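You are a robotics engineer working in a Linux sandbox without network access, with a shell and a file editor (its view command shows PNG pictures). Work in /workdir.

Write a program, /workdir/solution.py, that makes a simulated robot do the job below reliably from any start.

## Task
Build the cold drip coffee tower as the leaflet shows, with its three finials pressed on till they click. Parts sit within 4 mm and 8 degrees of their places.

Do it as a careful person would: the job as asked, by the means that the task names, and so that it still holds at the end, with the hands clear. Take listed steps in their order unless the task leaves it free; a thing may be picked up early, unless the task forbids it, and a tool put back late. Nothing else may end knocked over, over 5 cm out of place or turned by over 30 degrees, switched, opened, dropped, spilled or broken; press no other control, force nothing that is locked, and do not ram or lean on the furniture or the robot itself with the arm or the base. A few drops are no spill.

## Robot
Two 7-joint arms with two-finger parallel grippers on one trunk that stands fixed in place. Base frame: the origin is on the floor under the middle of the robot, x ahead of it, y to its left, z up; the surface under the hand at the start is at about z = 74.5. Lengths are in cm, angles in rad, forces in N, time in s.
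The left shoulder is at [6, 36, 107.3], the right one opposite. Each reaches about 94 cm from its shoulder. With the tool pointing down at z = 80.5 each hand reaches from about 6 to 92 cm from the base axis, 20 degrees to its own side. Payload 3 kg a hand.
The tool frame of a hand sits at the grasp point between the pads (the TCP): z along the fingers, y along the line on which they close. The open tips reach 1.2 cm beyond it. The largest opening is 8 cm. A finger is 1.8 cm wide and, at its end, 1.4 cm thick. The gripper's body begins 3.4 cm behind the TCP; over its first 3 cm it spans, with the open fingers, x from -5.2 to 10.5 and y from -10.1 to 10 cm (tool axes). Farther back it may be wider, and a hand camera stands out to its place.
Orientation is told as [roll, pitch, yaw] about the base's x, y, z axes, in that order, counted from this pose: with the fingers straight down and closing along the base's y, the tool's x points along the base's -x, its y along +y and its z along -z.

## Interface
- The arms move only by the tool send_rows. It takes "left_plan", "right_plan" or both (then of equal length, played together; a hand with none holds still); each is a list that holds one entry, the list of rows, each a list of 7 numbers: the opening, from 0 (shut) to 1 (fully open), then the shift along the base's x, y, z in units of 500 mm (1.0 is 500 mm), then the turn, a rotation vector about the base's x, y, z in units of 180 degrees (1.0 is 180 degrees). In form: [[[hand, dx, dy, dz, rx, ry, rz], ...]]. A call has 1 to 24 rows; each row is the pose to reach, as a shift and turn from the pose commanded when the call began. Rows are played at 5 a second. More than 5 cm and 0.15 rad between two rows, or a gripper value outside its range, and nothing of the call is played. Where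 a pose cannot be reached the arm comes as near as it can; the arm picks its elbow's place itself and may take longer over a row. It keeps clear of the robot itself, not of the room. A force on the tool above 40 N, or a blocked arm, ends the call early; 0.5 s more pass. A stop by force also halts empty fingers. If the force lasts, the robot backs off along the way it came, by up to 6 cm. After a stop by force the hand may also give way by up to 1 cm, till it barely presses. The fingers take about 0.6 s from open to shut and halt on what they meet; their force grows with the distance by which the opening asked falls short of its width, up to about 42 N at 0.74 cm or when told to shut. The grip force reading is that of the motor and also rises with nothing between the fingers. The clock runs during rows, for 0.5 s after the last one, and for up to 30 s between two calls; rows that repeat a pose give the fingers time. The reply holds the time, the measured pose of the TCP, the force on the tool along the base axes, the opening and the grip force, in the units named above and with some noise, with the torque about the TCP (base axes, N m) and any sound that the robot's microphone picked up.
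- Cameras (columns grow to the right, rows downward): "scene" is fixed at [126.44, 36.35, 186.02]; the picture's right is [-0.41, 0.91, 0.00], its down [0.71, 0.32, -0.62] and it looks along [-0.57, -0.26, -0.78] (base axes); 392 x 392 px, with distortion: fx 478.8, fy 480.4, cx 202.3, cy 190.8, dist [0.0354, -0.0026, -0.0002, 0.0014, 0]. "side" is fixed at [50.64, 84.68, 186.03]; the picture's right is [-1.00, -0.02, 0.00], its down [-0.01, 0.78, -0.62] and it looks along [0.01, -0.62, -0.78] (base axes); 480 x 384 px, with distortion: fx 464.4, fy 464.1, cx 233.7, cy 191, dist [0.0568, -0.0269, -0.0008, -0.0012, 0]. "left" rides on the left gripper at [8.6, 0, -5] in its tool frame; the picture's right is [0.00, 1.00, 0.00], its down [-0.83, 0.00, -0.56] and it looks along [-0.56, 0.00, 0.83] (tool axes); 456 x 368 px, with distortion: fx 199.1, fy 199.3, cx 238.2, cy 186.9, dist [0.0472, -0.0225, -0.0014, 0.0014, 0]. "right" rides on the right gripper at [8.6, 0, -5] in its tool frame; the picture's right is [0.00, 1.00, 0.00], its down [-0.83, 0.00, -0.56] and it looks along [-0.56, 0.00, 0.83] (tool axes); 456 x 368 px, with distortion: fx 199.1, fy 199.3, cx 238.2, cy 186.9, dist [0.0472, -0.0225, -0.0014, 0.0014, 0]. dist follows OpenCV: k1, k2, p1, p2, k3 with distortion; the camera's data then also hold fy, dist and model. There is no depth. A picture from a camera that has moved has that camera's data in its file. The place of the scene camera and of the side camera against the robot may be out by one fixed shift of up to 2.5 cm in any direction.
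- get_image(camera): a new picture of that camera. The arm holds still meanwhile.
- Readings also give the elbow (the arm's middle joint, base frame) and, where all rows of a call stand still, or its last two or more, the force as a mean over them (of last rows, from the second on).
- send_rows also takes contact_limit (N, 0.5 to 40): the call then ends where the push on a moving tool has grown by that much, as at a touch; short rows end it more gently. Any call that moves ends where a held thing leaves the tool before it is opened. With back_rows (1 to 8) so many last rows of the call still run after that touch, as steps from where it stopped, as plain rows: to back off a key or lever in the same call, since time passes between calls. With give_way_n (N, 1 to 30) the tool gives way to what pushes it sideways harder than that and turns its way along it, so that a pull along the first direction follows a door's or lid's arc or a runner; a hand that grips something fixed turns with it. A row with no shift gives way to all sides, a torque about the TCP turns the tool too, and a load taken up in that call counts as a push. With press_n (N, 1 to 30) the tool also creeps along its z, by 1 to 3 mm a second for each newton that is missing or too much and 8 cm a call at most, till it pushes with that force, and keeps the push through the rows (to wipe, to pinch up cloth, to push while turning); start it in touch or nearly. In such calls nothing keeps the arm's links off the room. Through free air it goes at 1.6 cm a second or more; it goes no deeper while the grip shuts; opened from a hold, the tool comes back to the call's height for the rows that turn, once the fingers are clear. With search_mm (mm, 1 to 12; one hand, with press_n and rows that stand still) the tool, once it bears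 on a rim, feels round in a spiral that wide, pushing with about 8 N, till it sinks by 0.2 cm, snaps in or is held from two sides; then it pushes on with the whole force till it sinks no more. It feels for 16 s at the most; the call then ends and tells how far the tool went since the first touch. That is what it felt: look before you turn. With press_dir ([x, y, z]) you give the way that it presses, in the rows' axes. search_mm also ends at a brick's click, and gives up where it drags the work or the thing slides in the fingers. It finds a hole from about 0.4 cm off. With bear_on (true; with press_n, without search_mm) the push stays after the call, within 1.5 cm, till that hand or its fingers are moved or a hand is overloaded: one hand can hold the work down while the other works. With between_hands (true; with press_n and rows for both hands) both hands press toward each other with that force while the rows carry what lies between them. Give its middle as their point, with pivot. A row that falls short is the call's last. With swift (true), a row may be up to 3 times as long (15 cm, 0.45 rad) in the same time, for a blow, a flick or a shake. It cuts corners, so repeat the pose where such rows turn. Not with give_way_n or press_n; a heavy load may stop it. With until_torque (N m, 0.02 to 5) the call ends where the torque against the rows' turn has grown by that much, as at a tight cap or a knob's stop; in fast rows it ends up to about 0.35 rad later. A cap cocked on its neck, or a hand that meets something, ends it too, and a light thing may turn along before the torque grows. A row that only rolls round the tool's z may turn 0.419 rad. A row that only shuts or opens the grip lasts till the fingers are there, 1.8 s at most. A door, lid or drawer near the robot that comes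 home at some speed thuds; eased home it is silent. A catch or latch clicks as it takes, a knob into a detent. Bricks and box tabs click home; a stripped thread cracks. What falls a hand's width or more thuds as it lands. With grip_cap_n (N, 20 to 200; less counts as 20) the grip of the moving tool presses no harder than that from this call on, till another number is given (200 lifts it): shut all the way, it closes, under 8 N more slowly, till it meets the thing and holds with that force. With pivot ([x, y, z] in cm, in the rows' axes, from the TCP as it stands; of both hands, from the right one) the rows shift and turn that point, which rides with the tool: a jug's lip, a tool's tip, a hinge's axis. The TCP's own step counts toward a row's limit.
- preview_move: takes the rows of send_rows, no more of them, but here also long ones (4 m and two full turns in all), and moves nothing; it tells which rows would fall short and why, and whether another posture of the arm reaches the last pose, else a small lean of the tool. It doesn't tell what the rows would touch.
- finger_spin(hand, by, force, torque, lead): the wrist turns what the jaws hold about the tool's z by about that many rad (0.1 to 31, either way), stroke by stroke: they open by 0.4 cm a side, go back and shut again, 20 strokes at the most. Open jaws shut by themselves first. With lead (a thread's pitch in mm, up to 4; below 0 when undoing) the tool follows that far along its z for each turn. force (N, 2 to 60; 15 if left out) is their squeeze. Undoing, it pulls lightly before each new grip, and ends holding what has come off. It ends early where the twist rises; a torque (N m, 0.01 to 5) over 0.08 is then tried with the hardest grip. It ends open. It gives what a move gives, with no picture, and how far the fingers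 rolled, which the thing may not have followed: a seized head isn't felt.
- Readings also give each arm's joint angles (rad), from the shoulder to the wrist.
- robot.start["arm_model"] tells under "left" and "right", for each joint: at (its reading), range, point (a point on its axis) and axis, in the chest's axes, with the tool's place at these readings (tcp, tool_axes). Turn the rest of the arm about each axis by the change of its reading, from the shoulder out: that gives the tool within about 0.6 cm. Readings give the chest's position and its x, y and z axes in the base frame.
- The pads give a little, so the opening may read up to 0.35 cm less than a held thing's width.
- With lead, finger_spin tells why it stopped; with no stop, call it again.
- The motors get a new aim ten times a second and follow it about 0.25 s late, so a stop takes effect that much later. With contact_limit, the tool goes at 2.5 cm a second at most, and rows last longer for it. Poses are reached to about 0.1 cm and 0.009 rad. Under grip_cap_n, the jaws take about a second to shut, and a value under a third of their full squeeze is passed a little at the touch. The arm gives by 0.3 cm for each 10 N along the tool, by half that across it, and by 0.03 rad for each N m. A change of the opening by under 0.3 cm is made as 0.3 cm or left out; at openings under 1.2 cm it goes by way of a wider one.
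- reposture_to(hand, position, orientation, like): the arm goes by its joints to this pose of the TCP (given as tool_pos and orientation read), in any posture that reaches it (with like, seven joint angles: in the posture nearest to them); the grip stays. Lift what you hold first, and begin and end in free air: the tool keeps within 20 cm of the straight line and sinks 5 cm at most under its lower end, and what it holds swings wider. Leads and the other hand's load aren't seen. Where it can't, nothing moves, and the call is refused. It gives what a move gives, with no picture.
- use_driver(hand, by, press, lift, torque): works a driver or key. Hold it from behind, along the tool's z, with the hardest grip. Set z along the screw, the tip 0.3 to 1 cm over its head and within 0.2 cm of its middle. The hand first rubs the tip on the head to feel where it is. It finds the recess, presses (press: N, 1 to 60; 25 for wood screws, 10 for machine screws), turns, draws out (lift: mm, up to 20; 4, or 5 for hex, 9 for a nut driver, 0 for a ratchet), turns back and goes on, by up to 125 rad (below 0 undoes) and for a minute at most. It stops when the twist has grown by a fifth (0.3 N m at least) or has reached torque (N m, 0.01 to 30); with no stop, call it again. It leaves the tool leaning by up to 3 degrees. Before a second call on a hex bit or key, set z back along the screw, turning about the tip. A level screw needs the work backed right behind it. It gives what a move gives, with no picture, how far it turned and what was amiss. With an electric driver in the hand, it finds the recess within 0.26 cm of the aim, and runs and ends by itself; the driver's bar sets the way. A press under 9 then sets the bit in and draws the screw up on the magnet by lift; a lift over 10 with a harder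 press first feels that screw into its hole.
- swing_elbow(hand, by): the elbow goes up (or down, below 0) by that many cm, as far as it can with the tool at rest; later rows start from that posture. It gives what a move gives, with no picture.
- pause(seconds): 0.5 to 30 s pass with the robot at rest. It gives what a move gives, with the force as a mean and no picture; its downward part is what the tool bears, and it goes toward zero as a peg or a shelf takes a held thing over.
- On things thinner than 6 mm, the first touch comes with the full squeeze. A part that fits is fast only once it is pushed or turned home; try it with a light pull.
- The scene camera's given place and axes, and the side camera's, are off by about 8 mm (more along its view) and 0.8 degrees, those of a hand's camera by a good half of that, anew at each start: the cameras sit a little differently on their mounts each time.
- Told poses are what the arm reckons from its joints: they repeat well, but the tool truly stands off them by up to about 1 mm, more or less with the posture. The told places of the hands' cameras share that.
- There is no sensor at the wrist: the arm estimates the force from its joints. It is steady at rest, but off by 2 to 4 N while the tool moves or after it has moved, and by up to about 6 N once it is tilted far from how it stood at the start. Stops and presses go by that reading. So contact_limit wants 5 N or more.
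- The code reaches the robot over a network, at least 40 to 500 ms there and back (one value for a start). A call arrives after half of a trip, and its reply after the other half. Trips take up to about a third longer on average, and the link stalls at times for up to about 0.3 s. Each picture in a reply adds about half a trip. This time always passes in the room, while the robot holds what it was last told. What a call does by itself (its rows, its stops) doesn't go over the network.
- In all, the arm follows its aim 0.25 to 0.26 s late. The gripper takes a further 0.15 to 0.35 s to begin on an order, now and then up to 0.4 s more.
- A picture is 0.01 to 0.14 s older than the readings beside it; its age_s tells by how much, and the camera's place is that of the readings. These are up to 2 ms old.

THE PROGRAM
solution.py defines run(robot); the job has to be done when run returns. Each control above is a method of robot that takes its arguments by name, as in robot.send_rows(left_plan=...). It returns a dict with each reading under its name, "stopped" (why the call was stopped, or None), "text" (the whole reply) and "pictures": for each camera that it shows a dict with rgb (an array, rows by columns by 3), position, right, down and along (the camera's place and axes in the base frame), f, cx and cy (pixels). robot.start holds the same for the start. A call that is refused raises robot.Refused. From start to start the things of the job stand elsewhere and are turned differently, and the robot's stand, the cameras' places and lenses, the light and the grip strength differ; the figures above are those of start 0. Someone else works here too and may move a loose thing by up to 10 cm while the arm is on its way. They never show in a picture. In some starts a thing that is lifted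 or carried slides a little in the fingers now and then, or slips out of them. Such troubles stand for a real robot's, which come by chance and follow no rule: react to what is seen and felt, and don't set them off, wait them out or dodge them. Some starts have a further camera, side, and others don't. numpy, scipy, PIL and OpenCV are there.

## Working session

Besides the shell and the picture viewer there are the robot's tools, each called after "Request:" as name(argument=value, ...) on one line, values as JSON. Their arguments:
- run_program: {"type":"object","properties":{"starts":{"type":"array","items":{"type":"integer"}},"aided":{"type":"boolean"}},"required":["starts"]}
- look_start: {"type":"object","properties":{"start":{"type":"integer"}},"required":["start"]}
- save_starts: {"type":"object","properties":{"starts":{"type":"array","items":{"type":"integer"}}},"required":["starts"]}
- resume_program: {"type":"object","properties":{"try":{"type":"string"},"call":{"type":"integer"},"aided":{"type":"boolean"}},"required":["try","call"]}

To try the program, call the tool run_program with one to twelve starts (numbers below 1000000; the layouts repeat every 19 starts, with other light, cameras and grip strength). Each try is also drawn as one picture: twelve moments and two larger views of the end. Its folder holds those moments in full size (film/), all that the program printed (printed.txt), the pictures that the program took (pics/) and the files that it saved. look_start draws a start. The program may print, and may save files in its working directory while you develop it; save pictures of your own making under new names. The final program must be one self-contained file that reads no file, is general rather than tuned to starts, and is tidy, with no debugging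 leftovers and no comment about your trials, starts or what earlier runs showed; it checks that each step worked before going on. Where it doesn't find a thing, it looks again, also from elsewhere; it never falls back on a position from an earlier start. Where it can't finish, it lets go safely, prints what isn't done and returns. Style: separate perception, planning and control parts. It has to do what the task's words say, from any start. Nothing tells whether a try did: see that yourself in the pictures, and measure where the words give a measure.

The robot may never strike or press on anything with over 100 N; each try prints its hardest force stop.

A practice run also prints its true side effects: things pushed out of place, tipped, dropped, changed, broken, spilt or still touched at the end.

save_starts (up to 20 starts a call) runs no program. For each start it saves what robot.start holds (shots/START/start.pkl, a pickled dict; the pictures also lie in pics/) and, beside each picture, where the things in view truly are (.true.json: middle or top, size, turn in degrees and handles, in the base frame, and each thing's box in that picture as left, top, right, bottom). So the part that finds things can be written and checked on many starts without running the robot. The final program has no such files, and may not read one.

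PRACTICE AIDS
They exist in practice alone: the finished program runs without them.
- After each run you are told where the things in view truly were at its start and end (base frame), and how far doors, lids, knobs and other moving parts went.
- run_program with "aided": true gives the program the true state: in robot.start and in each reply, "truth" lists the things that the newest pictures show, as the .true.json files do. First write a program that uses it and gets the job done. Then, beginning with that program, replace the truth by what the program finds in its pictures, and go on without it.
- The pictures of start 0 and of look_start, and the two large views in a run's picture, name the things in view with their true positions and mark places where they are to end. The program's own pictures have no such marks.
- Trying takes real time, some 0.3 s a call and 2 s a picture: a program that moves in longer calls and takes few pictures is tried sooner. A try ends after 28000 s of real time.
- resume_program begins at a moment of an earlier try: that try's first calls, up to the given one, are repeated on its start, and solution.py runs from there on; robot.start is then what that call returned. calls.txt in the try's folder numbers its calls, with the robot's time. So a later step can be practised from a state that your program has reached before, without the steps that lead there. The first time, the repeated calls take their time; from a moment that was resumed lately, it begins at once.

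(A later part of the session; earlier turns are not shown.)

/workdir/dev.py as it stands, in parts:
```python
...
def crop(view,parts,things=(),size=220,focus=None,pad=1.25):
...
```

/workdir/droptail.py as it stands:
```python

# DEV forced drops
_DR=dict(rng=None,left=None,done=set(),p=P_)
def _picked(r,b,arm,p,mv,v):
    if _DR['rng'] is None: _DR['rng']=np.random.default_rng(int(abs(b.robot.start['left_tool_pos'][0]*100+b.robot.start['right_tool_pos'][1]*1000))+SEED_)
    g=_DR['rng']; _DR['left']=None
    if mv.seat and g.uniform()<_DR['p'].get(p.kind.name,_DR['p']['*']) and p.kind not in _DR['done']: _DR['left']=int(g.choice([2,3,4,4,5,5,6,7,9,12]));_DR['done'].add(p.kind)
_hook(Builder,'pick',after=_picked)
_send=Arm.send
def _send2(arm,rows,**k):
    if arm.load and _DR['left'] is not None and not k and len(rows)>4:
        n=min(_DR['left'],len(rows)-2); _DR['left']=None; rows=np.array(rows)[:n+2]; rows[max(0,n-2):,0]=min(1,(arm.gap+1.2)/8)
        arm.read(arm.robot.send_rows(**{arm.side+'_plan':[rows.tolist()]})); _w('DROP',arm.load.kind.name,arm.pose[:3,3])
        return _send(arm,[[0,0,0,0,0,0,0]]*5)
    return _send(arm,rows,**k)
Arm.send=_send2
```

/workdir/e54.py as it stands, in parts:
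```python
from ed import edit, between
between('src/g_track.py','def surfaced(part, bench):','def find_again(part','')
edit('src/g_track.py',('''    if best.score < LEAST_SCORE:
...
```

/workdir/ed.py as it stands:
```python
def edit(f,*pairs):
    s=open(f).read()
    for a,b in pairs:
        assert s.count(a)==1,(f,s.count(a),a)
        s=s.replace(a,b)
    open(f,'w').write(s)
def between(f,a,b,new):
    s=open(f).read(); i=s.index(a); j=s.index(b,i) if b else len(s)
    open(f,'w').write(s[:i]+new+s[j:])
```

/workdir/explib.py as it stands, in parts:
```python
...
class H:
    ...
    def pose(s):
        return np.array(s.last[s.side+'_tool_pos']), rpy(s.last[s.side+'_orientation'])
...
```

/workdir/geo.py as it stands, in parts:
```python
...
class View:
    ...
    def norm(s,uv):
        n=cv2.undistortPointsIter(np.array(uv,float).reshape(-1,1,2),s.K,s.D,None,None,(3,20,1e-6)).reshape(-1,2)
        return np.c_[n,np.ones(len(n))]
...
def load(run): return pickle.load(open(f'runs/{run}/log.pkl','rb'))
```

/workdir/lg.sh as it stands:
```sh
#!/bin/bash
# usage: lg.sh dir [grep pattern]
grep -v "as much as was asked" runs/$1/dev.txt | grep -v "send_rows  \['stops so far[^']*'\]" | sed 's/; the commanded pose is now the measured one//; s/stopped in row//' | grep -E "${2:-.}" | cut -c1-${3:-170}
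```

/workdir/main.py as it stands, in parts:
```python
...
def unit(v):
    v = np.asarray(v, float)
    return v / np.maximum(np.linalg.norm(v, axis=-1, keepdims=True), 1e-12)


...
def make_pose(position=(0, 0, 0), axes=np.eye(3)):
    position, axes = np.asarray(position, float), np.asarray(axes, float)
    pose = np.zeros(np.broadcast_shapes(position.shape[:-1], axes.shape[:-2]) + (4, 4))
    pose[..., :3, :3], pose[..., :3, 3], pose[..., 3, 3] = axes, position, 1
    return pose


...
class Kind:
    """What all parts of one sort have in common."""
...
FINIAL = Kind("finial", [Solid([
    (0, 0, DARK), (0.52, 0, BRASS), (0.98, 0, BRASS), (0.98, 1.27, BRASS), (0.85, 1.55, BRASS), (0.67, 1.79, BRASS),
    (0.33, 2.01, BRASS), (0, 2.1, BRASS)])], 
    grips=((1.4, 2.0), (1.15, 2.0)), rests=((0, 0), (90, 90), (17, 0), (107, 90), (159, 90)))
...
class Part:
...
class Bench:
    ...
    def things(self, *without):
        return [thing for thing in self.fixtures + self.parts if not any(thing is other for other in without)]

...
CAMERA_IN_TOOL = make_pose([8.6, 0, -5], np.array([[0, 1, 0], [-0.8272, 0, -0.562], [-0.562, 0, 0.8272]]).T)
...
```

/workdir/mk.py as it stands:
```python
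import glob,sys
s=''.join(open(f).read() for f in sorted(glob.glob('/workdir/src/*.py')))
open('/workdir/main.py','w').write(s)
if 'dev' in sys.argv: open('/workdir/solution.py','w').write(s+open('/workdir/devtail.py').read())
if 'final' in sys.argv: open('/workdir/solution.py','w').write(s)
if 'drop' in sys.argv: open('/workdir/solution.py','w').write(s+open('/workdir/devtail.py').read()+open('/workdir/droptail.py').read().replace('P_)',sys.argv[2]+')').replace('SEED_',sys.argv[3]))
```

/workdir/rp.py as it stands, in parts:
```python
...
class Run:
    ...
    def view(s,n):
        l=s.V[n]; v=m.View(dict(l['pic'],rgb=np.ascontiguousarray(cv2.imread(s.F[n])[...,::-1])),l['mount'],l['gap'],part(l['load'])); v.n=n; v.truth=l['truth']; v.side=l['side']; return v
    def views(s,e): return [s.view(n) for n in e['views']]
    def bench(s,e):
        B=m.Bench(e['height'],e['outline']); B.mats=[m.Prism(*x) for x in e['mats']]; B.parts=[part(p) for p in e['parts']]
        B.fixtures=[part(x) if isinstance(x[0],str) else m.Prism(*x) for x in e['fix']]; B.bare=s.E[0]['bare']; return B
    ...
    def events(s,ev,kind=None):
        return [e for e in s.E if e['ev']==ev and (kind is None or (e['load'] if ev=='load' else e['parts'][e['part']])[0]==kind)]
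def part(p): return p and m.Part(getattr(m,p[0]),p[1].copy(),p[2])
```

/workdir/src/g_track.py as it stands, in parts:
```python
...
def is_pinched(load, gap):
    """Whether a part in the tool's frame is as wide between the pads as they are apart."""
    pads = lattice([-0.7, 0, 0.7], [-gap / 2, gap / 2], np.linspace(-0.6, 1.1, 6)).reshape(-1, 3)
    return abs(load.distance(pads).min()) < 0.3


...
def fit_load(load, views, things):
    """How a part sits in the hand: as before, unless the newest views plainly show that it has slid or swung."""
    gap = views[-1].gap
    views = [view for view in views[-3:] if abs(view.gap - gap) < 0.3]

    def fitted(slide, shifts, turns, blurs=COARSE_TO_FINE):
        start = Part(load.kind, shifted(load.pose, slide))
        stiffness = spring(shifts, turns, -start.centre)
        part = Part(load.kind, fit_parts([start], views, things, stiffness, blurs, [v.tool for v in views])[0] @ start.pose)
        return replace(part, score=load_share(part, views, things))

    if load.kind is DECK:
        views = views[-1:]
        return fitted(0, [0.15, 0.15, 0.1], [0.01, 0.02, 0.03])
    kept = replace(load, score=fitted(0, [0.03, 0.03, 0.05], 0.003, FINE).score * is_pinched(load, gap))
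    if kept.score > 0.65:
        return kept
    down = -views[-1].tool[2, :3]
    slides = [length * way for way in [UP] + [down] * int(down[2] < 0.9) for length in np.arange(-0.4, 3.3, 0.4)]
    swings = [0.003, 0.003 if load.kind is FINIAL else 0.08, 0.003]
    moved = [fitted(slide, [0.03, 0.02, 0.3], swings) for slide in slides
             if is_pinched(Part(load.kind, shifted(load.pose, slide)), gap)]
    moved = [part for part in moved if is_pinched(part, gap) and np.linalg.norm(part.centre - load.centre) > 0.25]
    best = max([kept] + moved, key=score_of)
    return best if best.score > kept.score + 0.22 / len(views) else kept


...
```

View /workdir/v/a.png

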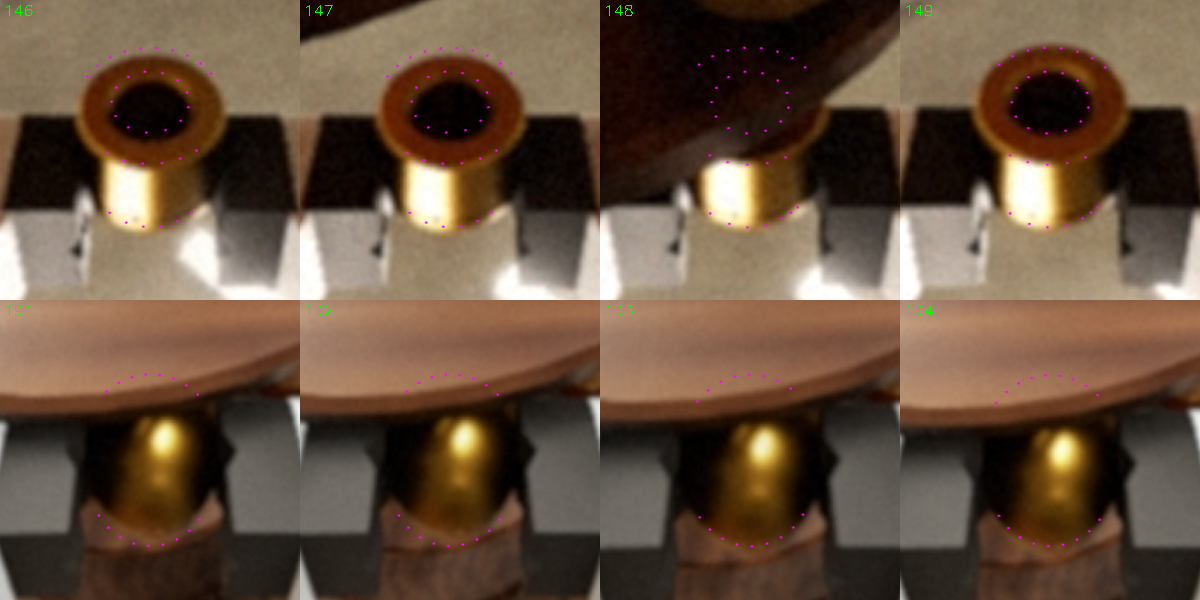

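```bash
cd /workdir; cat > e57.py <<'EOF'
from ed import edit, between
edit('src/g_track.py',
('''    moved = [part for part in moved if is_pinched(part, gap) and np.linalg.norm(part.centre - load.centre) > 0.25]
''','''    sight = unit(CAMERA_IN_TOOL[:3, 3] - load.centre * (load.kind is FINIAL))
    moved = [part for part in moved
             if is_pinched(part, gap) and np.linalg.norm(np.cross(part.centre - load.centre, sight)) > 0.22]
'''))
edit('src/g_track.py',('''unit(CAMERA_IN_TOOL[:3, 3] - load.centre * (load.kind is FINIAL))''','''unit(CAMERA_IN_TOOL[:3, 3])  # a shift along the camera's line to the fingers hardly shows'''))
EOF
python e57.py; python mk.py; cat > t56.py <<'EOF'
from rp import *
import sys
for d in sys.argv[1:]:
    R=Run(d)
    for e in R.events('load'):
        if e['load'][0]=='DECK': continue
        l=part(e['load']); V=R.views(e); B=R.bench(e); r=m.fit_load(l,V,B.things())
        s=r.pose[:3,3]-l.pose[:3,3]
        if np.linalg.norm(s)>.05: print(d,e['views'],e['load'][0],s,'%.2f'%r.score,flush=True)
EOF
export OMP_NUM_THREADS=1; (python t56.py $(cd runs; ls -d 023_*) > o1.txt 2>&1 &); python t56.py $(cd runs; ls -d 024_*) > o2.txt 2>&1; sleep 15; cat o1.txt o2.txt; grep -H " load \[" runs/02[34]*/dev.txt | grep -E "load \[[^]]*(0\.[2-9]|[1-9]\.)" | cut -c1-100
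```

```text
023_start23 [146, 147, 148] FINIAL [-0.06 -0.05  0.81] 0.54
023_start24 [69] SHORT_POST [-0.04  0.02  3.14] 0.73
023_start25 [83, 84, 85] GROUNDS_GLASS [0.2  0.   0.38] 0.73
023_start37 [45, 46, 47] SHORT_POST [-0.04  0.02  1.53] 0.67
023_start38 [116] LONG_POST [-0.56  0.01  3.04] 0.69
024_start26 [142] FINIAL [0.01 0.02 0.35] 0.47
024_start41 [39] CARAFE [-0.34  0.    3.1 ] 0.28
runs/023_start22/dev.txt:789s c537 p155   load [-0.4   0.03  0.17] [-0.02 -0.   -0.02] s0.57
runs/023_start23/dev.txt:855s c495 p149   load [-0.06 -0.05  0.81] [ 0.09 -0.05 -0.09] s0.54
runs/023_start24/dev.txt:373s c233 p70   load [-0.04  0.02  3.14] [-0.04 -0.16  0.  ] s0.73
runs/023_start25/dev.txt:438s c290 p86   load [0.2  0.   0.38] [-0.01  1.25 -0.02] s0.73
runs/023_start37/dev.txt:246s c157 p48   load [-0.04  0.02  1.53] [-0.04  0.1  -0.  ] s0.67
runs/023_start37/dev.txt:887s c587 p171   load [-0.4   0.01  0.08] [-0.01 -0.   -0.01] s0.55
runs/023_start38/dev.txt:674s c395 p117   load [-0.56  0.01  3.04] [-0.04 -2.18  0.  ] s0.69
runs/024_start23/dev.txt:944s c505 p148   load [-0.4  -0.    0.19] [ 0.   -0.02  0.05] s0.69
runs/024_start26/dev.txt:746s c494 p143   load [0.29 0.01 0.08] [-0.02  0.03 -0.01] s0.50
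runs/024_start30/dev.txt:1179s c691 p193   load [-0.39  0.02  0.33] [-0.03  0.01 -0.04] s0.45
runs/024_start30/dev.txt:1182s c693 p194   load [ 0.39  0.   -0.16] [-0.01 -0.   -0.01] s0.60
runs/024_start30/dev.txt:1216s c711 p203   load [ 0.39  0.   -0.15] [-0. -0. -0.] s0.64
runs/024_start30/dev.txt:1226s c717 p206   load [ 0.39  0.   -0.15] [-0. -0. -0.] s0.67
runs/024_start41/dev.txt:239s c138 p40   load [-0.34  0.    3.1 ] [-0.01 -2.36  0.  ] s0.28
```

```bash
cd /workdir; ./lg.sh 024_start26 | grep -B6 -A9 "load \[0.29"; ./lg.sh 024_start41 | grep -B5 -A22 "load \[-0.34";  ./lg.sh 024_start20 | grep -B4 -A7 "slipped out"
```

```text
720s c481 p140 inspect finial 3 [ 63.41 -21.53  75.42] err[ 19.91 -11.43  -1.08] t90.0/0 s0.69 moved 0.1
728s c485 p141   confirm [ 63.4  -21.53  75.43] err[ 19.9  -11.43  -1.07] t90.0/0 s0.69
728s c485 p141 inspect finial 4 [ 63.41 -21.53  75.43] err[ 19.91 -11.43  -1.07] t90.0/0 s0.71 moved 0.0
728s c485 p141 PICK finial right c20.1 ball lean 45 slant 51
732s c487 p142   confirm [ 63.39 -21.53  75.43] err[ 19.89 -11.43  -1.07] t90.0/0 s0.69
737s c490 p142   gap 1.84 q [ 0.13  1.28  0.29  0.74 -0.24  1.94  0.08]
746s c494 p143   load [0.29 0.01 0.08] [-0.02  0.03 -0.01] s0.50
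749s c496 p144   load [0. 0. 0.] [0. 0. 0.] s0.52
750s c497 p144   over [ 48.01 -40.98  76.78] err[ 11.91 -27.38   0.28] t0.0/0 s0.52 lean 45
752s c498 p144   left 0.11
755s c500 p144 PUTBY finial [ 48.03 -41.    75.66] [-0.   -0.01  1.  ]
767s c509 p147 inspect finial 3 [ 47.99 -40.98  75.44] err[ 11.89 -27.38  -1.06] t90.0/0 s0.72 moved 0.2
774s c512 p148   confirm [ 47.99 -40.98  75.45] err[ 11.89 -27.38  -1.05] t90.0/0 s0.72
774s c512 p148 inspect finial 4 [ 47.99 -40.97  75.43] err[ 11.89 -27.37  -1.07] t90.0/0 s0.61 moved 0.0
774s c512 p148 PICK finial right c8.0 seat lean 30 slant 60
777s c514 p149   confirm [ 47.96 -41.    75.49] err[ 11.86 -27.4   -1.01] t90.0/0 s0.72
228s c132 p38   confirm [60.66 13.84 79.  ] err[-0.14 -0.06 -0.  ] t17.2/17 s0.58
228s c132 p38 PICK carafe left c2.2 seat lean 17 slant 0
233s c134 p39   confirm [60.66 13.84 79.01] err[-0.14 -0.06  0.01] t17.2/17 s0.58
237s c136 p39     send_rows  6 (left hand): the held thing left the tool; the commanded pose is now the  [] [60.74, 13.63, 83.67] [-3.0, -1.7, -0.1] 4.89
237s c136 p39 MISHAP the carafe slipped out of the left hand
239s c138 p40   load [-0.34  0.    3.1 ] [-0.01 -2.36  0.  ] s0.28
239s c138 p40   over [60.6  14.6  79.97] err[-0.1   1.    1.07] t14.8/16 s0.28 lean 17
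240s c139 p40   left 0.95
244s c141 p40 PUTBACK True
244s c141 p40 BLOCKER carafe None
256s c150 p43 inspect carafe 3 [60.54 13.65 78.95] err[-0.16  0.05  0.05] t15.7/16 s0.51 moved 1.4
262s c153 p44   confirm [60.55 13.65 78.94] err[-0.15  0.05  0.04] t15.7/16 s0.51
262s c153 p44 PICK carafe left c3.0 seat lean 16 slant 0
267s c155 p45   confirm [60.55 13.64 78.96] err[-0.15  0.04  0.06] t15.5/16 s0.51
272s c157 p45   gap 5.92 q [ 0.64  0.54 -0.21  1.96 -0.21  0.79  1.41]
283s c166 p48   load [0. 0. 0.] [ 0. -0.  0.] s0.58
283s c166 p48   tower True 0.68 ['[58.79 -1.18 76.3 ] err[-0.11  0.02 -0.  ] t0.0/0 s0.70 dyaw0.1']
286s c168 p49   load [0. 0. 0.] [ 0. -0.  0.] s0.59
286s c168 p49   tower True 0.66 ['[58.79 -1.18 76.31] err[-0.11  0.02  0.01] t0.0/0 s0.70 dyaw0.2']
288s c169 p49   over [58.73 -1.23 81.66] err[-0.17 -0.03  0.06] t0.0/0 s0.59 lean 1
290s c170 p49   left 0.09
297s c176 p51 SEATED carafe [58.79 -1.18 80.46] err[-0.11  0.02 -0.04] t0.0/0 s0.59 cpu 67
308s c184 p53 inspect short post 2 [67.92 18.02 81.9 ] err[-0.08  0.02  0.1 ] t0.0/0 s0.68 moved 0.0
315s c188 p54   confirm [67.91 18.01 81.88] err[-0.09  0.01  0.08] t0.0/0 s0.68
315s c188 p54 PICK short post left c1.9 seat lean 0 slant 0
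319s c190 p55   confirm [67.91 18.   81.87] err[-0.09  0.    0.07] t0.0/0 s0.68
324s c192 p55   gap 1.99 q [ 0.11  0.52  0.18  1.83 -0.12  0.81 -0.69]
337s c201 p58   load [0. 0. 0.] [ 0.  0. -0.] s0.73
658s c443 p130 PICK deck right c3.7 seat lean 0 slant 0
661s c445 p131   confirm [ 52.12 -30.29  76.85] err[-0.18 -0.19 -0.25] t0.0/0 s0.74 dyaw0.4
665s c447 p131   gap 5.72 q [-0.53  0.37  0.52  2.4  -0.43  0.45 -0.27]
668s c449 p131     send_rows  12 (right hand): the held thing left the tool; the commanded pose is now th ['heard: thud'] [55.01, -33.36, 97.56] [1.2, 0.2, 0.7] 0.5
668s c449 p131 MISHAP the deck slipped out of the right hand
681s c463 p135 search_near deck ['[54.95  3.25 87.4 ] err[ 0.15 -0.35 -0.2 ] t0.0/0 s0.64 dyaw-0.0', '[ 52.07 -30.09  76.88] err[-0.23  0.01 -0.22] t0.2/0 s0.77 dyaw-0.6'
681s c463 p135 BLOCKER deck None
690s c469 p137 inspect deck 2 [ 52.5  -30.23  76.85] err[ 0.2  -0.13 -0.25] t0.0/0 s0.63 dyaw-0.5 moved 0.4
694s c473 p138   confirm [ 52.51 -30.23  76.86] err[ 0.21 -0.13 -0.24] t0.0/0 s0.63 dyaw-0.5
694s c473 p138 PICK deck right c4.4 seat lean 0 slant 0
697s c475 p139   confirm [ 52.52 -30.24  76.87] err[ 0.22 -0.14 -0.23] t0.0/0 s0.63 dyaw-0.5
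701s c477 p139   gap 5.76 q [-0.48  0.41  0.62  2.39 -0.53  0.46 -2.13]
708s c480 p139     send_rows  6 (right hand): the held thing left the tool; the commanded pose is now the ['heard: thud'] [58.25, -7.58, 111.4] [1.3, 2.7, 0.1] 0.0
708s c480 p139 MISHAP the deck slipped out of the right hand
721s c494 p143 search_near deck ['[54.95  3.25 87.4 ] err[ 0.15 -0.35 -0.2 ] t0.0/0 s0.64 dyaw-0.0', '[ 55.1  -17.93  78.28] err[-0.2  -0.03 -0.22] t20.4/160 s0.68 dyaw56
726s c496 p143 BLOCKER deck None
739s c506 p146 inspect deck 3 [ 55.22 -18.04  78.57] err[-0.08 -0.14  0.07] t20.1/160 s0.70 dyaw56.2 moved 0.3
743s c510 p147   confirm [ 55.21 -18.05  78.56] err[-0.09 -0.15  0.06] t20.0/160 s0.70 dyaw56.2
743s c510 p147 PICK deck left c3.4 seat lean 20 slant 0
745s c512 p148   confirm [ 55.22 -18.05  78.56] err[-0.08 -0.15  0.06] t19.9/160 s0.70 dyaw56.2
749s c514 p148   gap 5.72 q [ 0.62  0.92  0.35  1.28 -0.5   1.32 -1.61]
```

```bash
cd /workdir; python mk.py dev; cat > t57.py <<'EOF'
from rp import *
R=Run('024_start20'); ims=[]
for n,c in ((129,(52.3,-30.1,77.1)),(130,(52.3,-30.1,77.1)),(143,(55.3,-17.9,78.5)),(145,(55.3,-17.9,78.5)),(146,(55.3,-17.9,78.5)),(156,(54.8,3.7,100.6))):
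    v=R.view(n); k=m.Kind('x',m.FINIAL.solids); k.reach=9; p=m.Part(k,m.make_pose(np.array(c)-k.middle))
    im=crop(v,[],size=420,focus=p,pad=1.); cv2.putText(im,str(n),(3,15),0,.5,(0,255,0)); ims.append(im)
cv2.imwrite('v/a.png',np.vstack([np.hstack(ims[i:i+3]) for i in (0,3)]))
print([ (t['name'],t['centre'],t['tilt']) for t in R.V[-1]['truth'] if 'deck' in t['name']])
EOF
OMP_NUM_THREADS=1 python t57.py
```

```text
[('tower deck', [54.8, 3.6, 87.6], 0), ('tower deck', [54.8, 3.7, 100.6], 180)]
```

View /workdir/v/a.png

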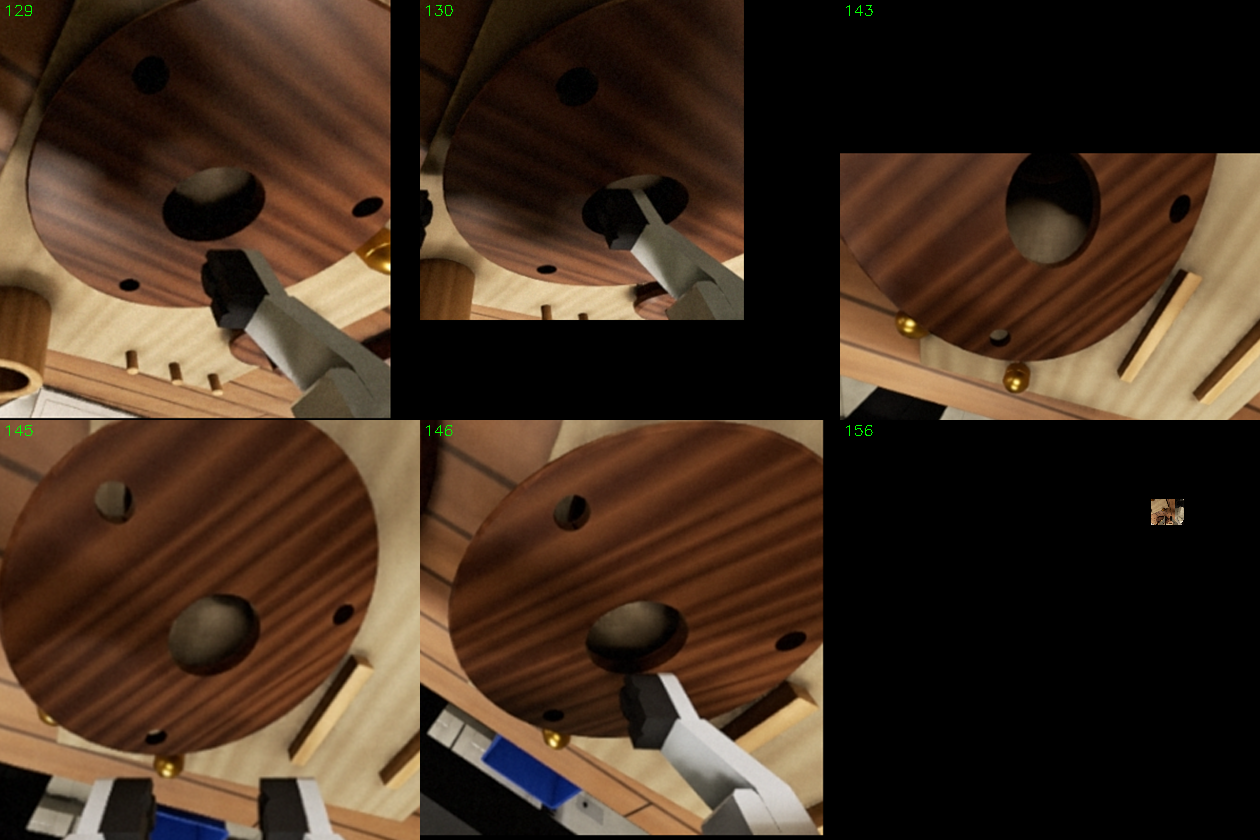

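```bash
cd /workdir; cp -r src src_024; python mk.py dev
```

```text
(no output)
```

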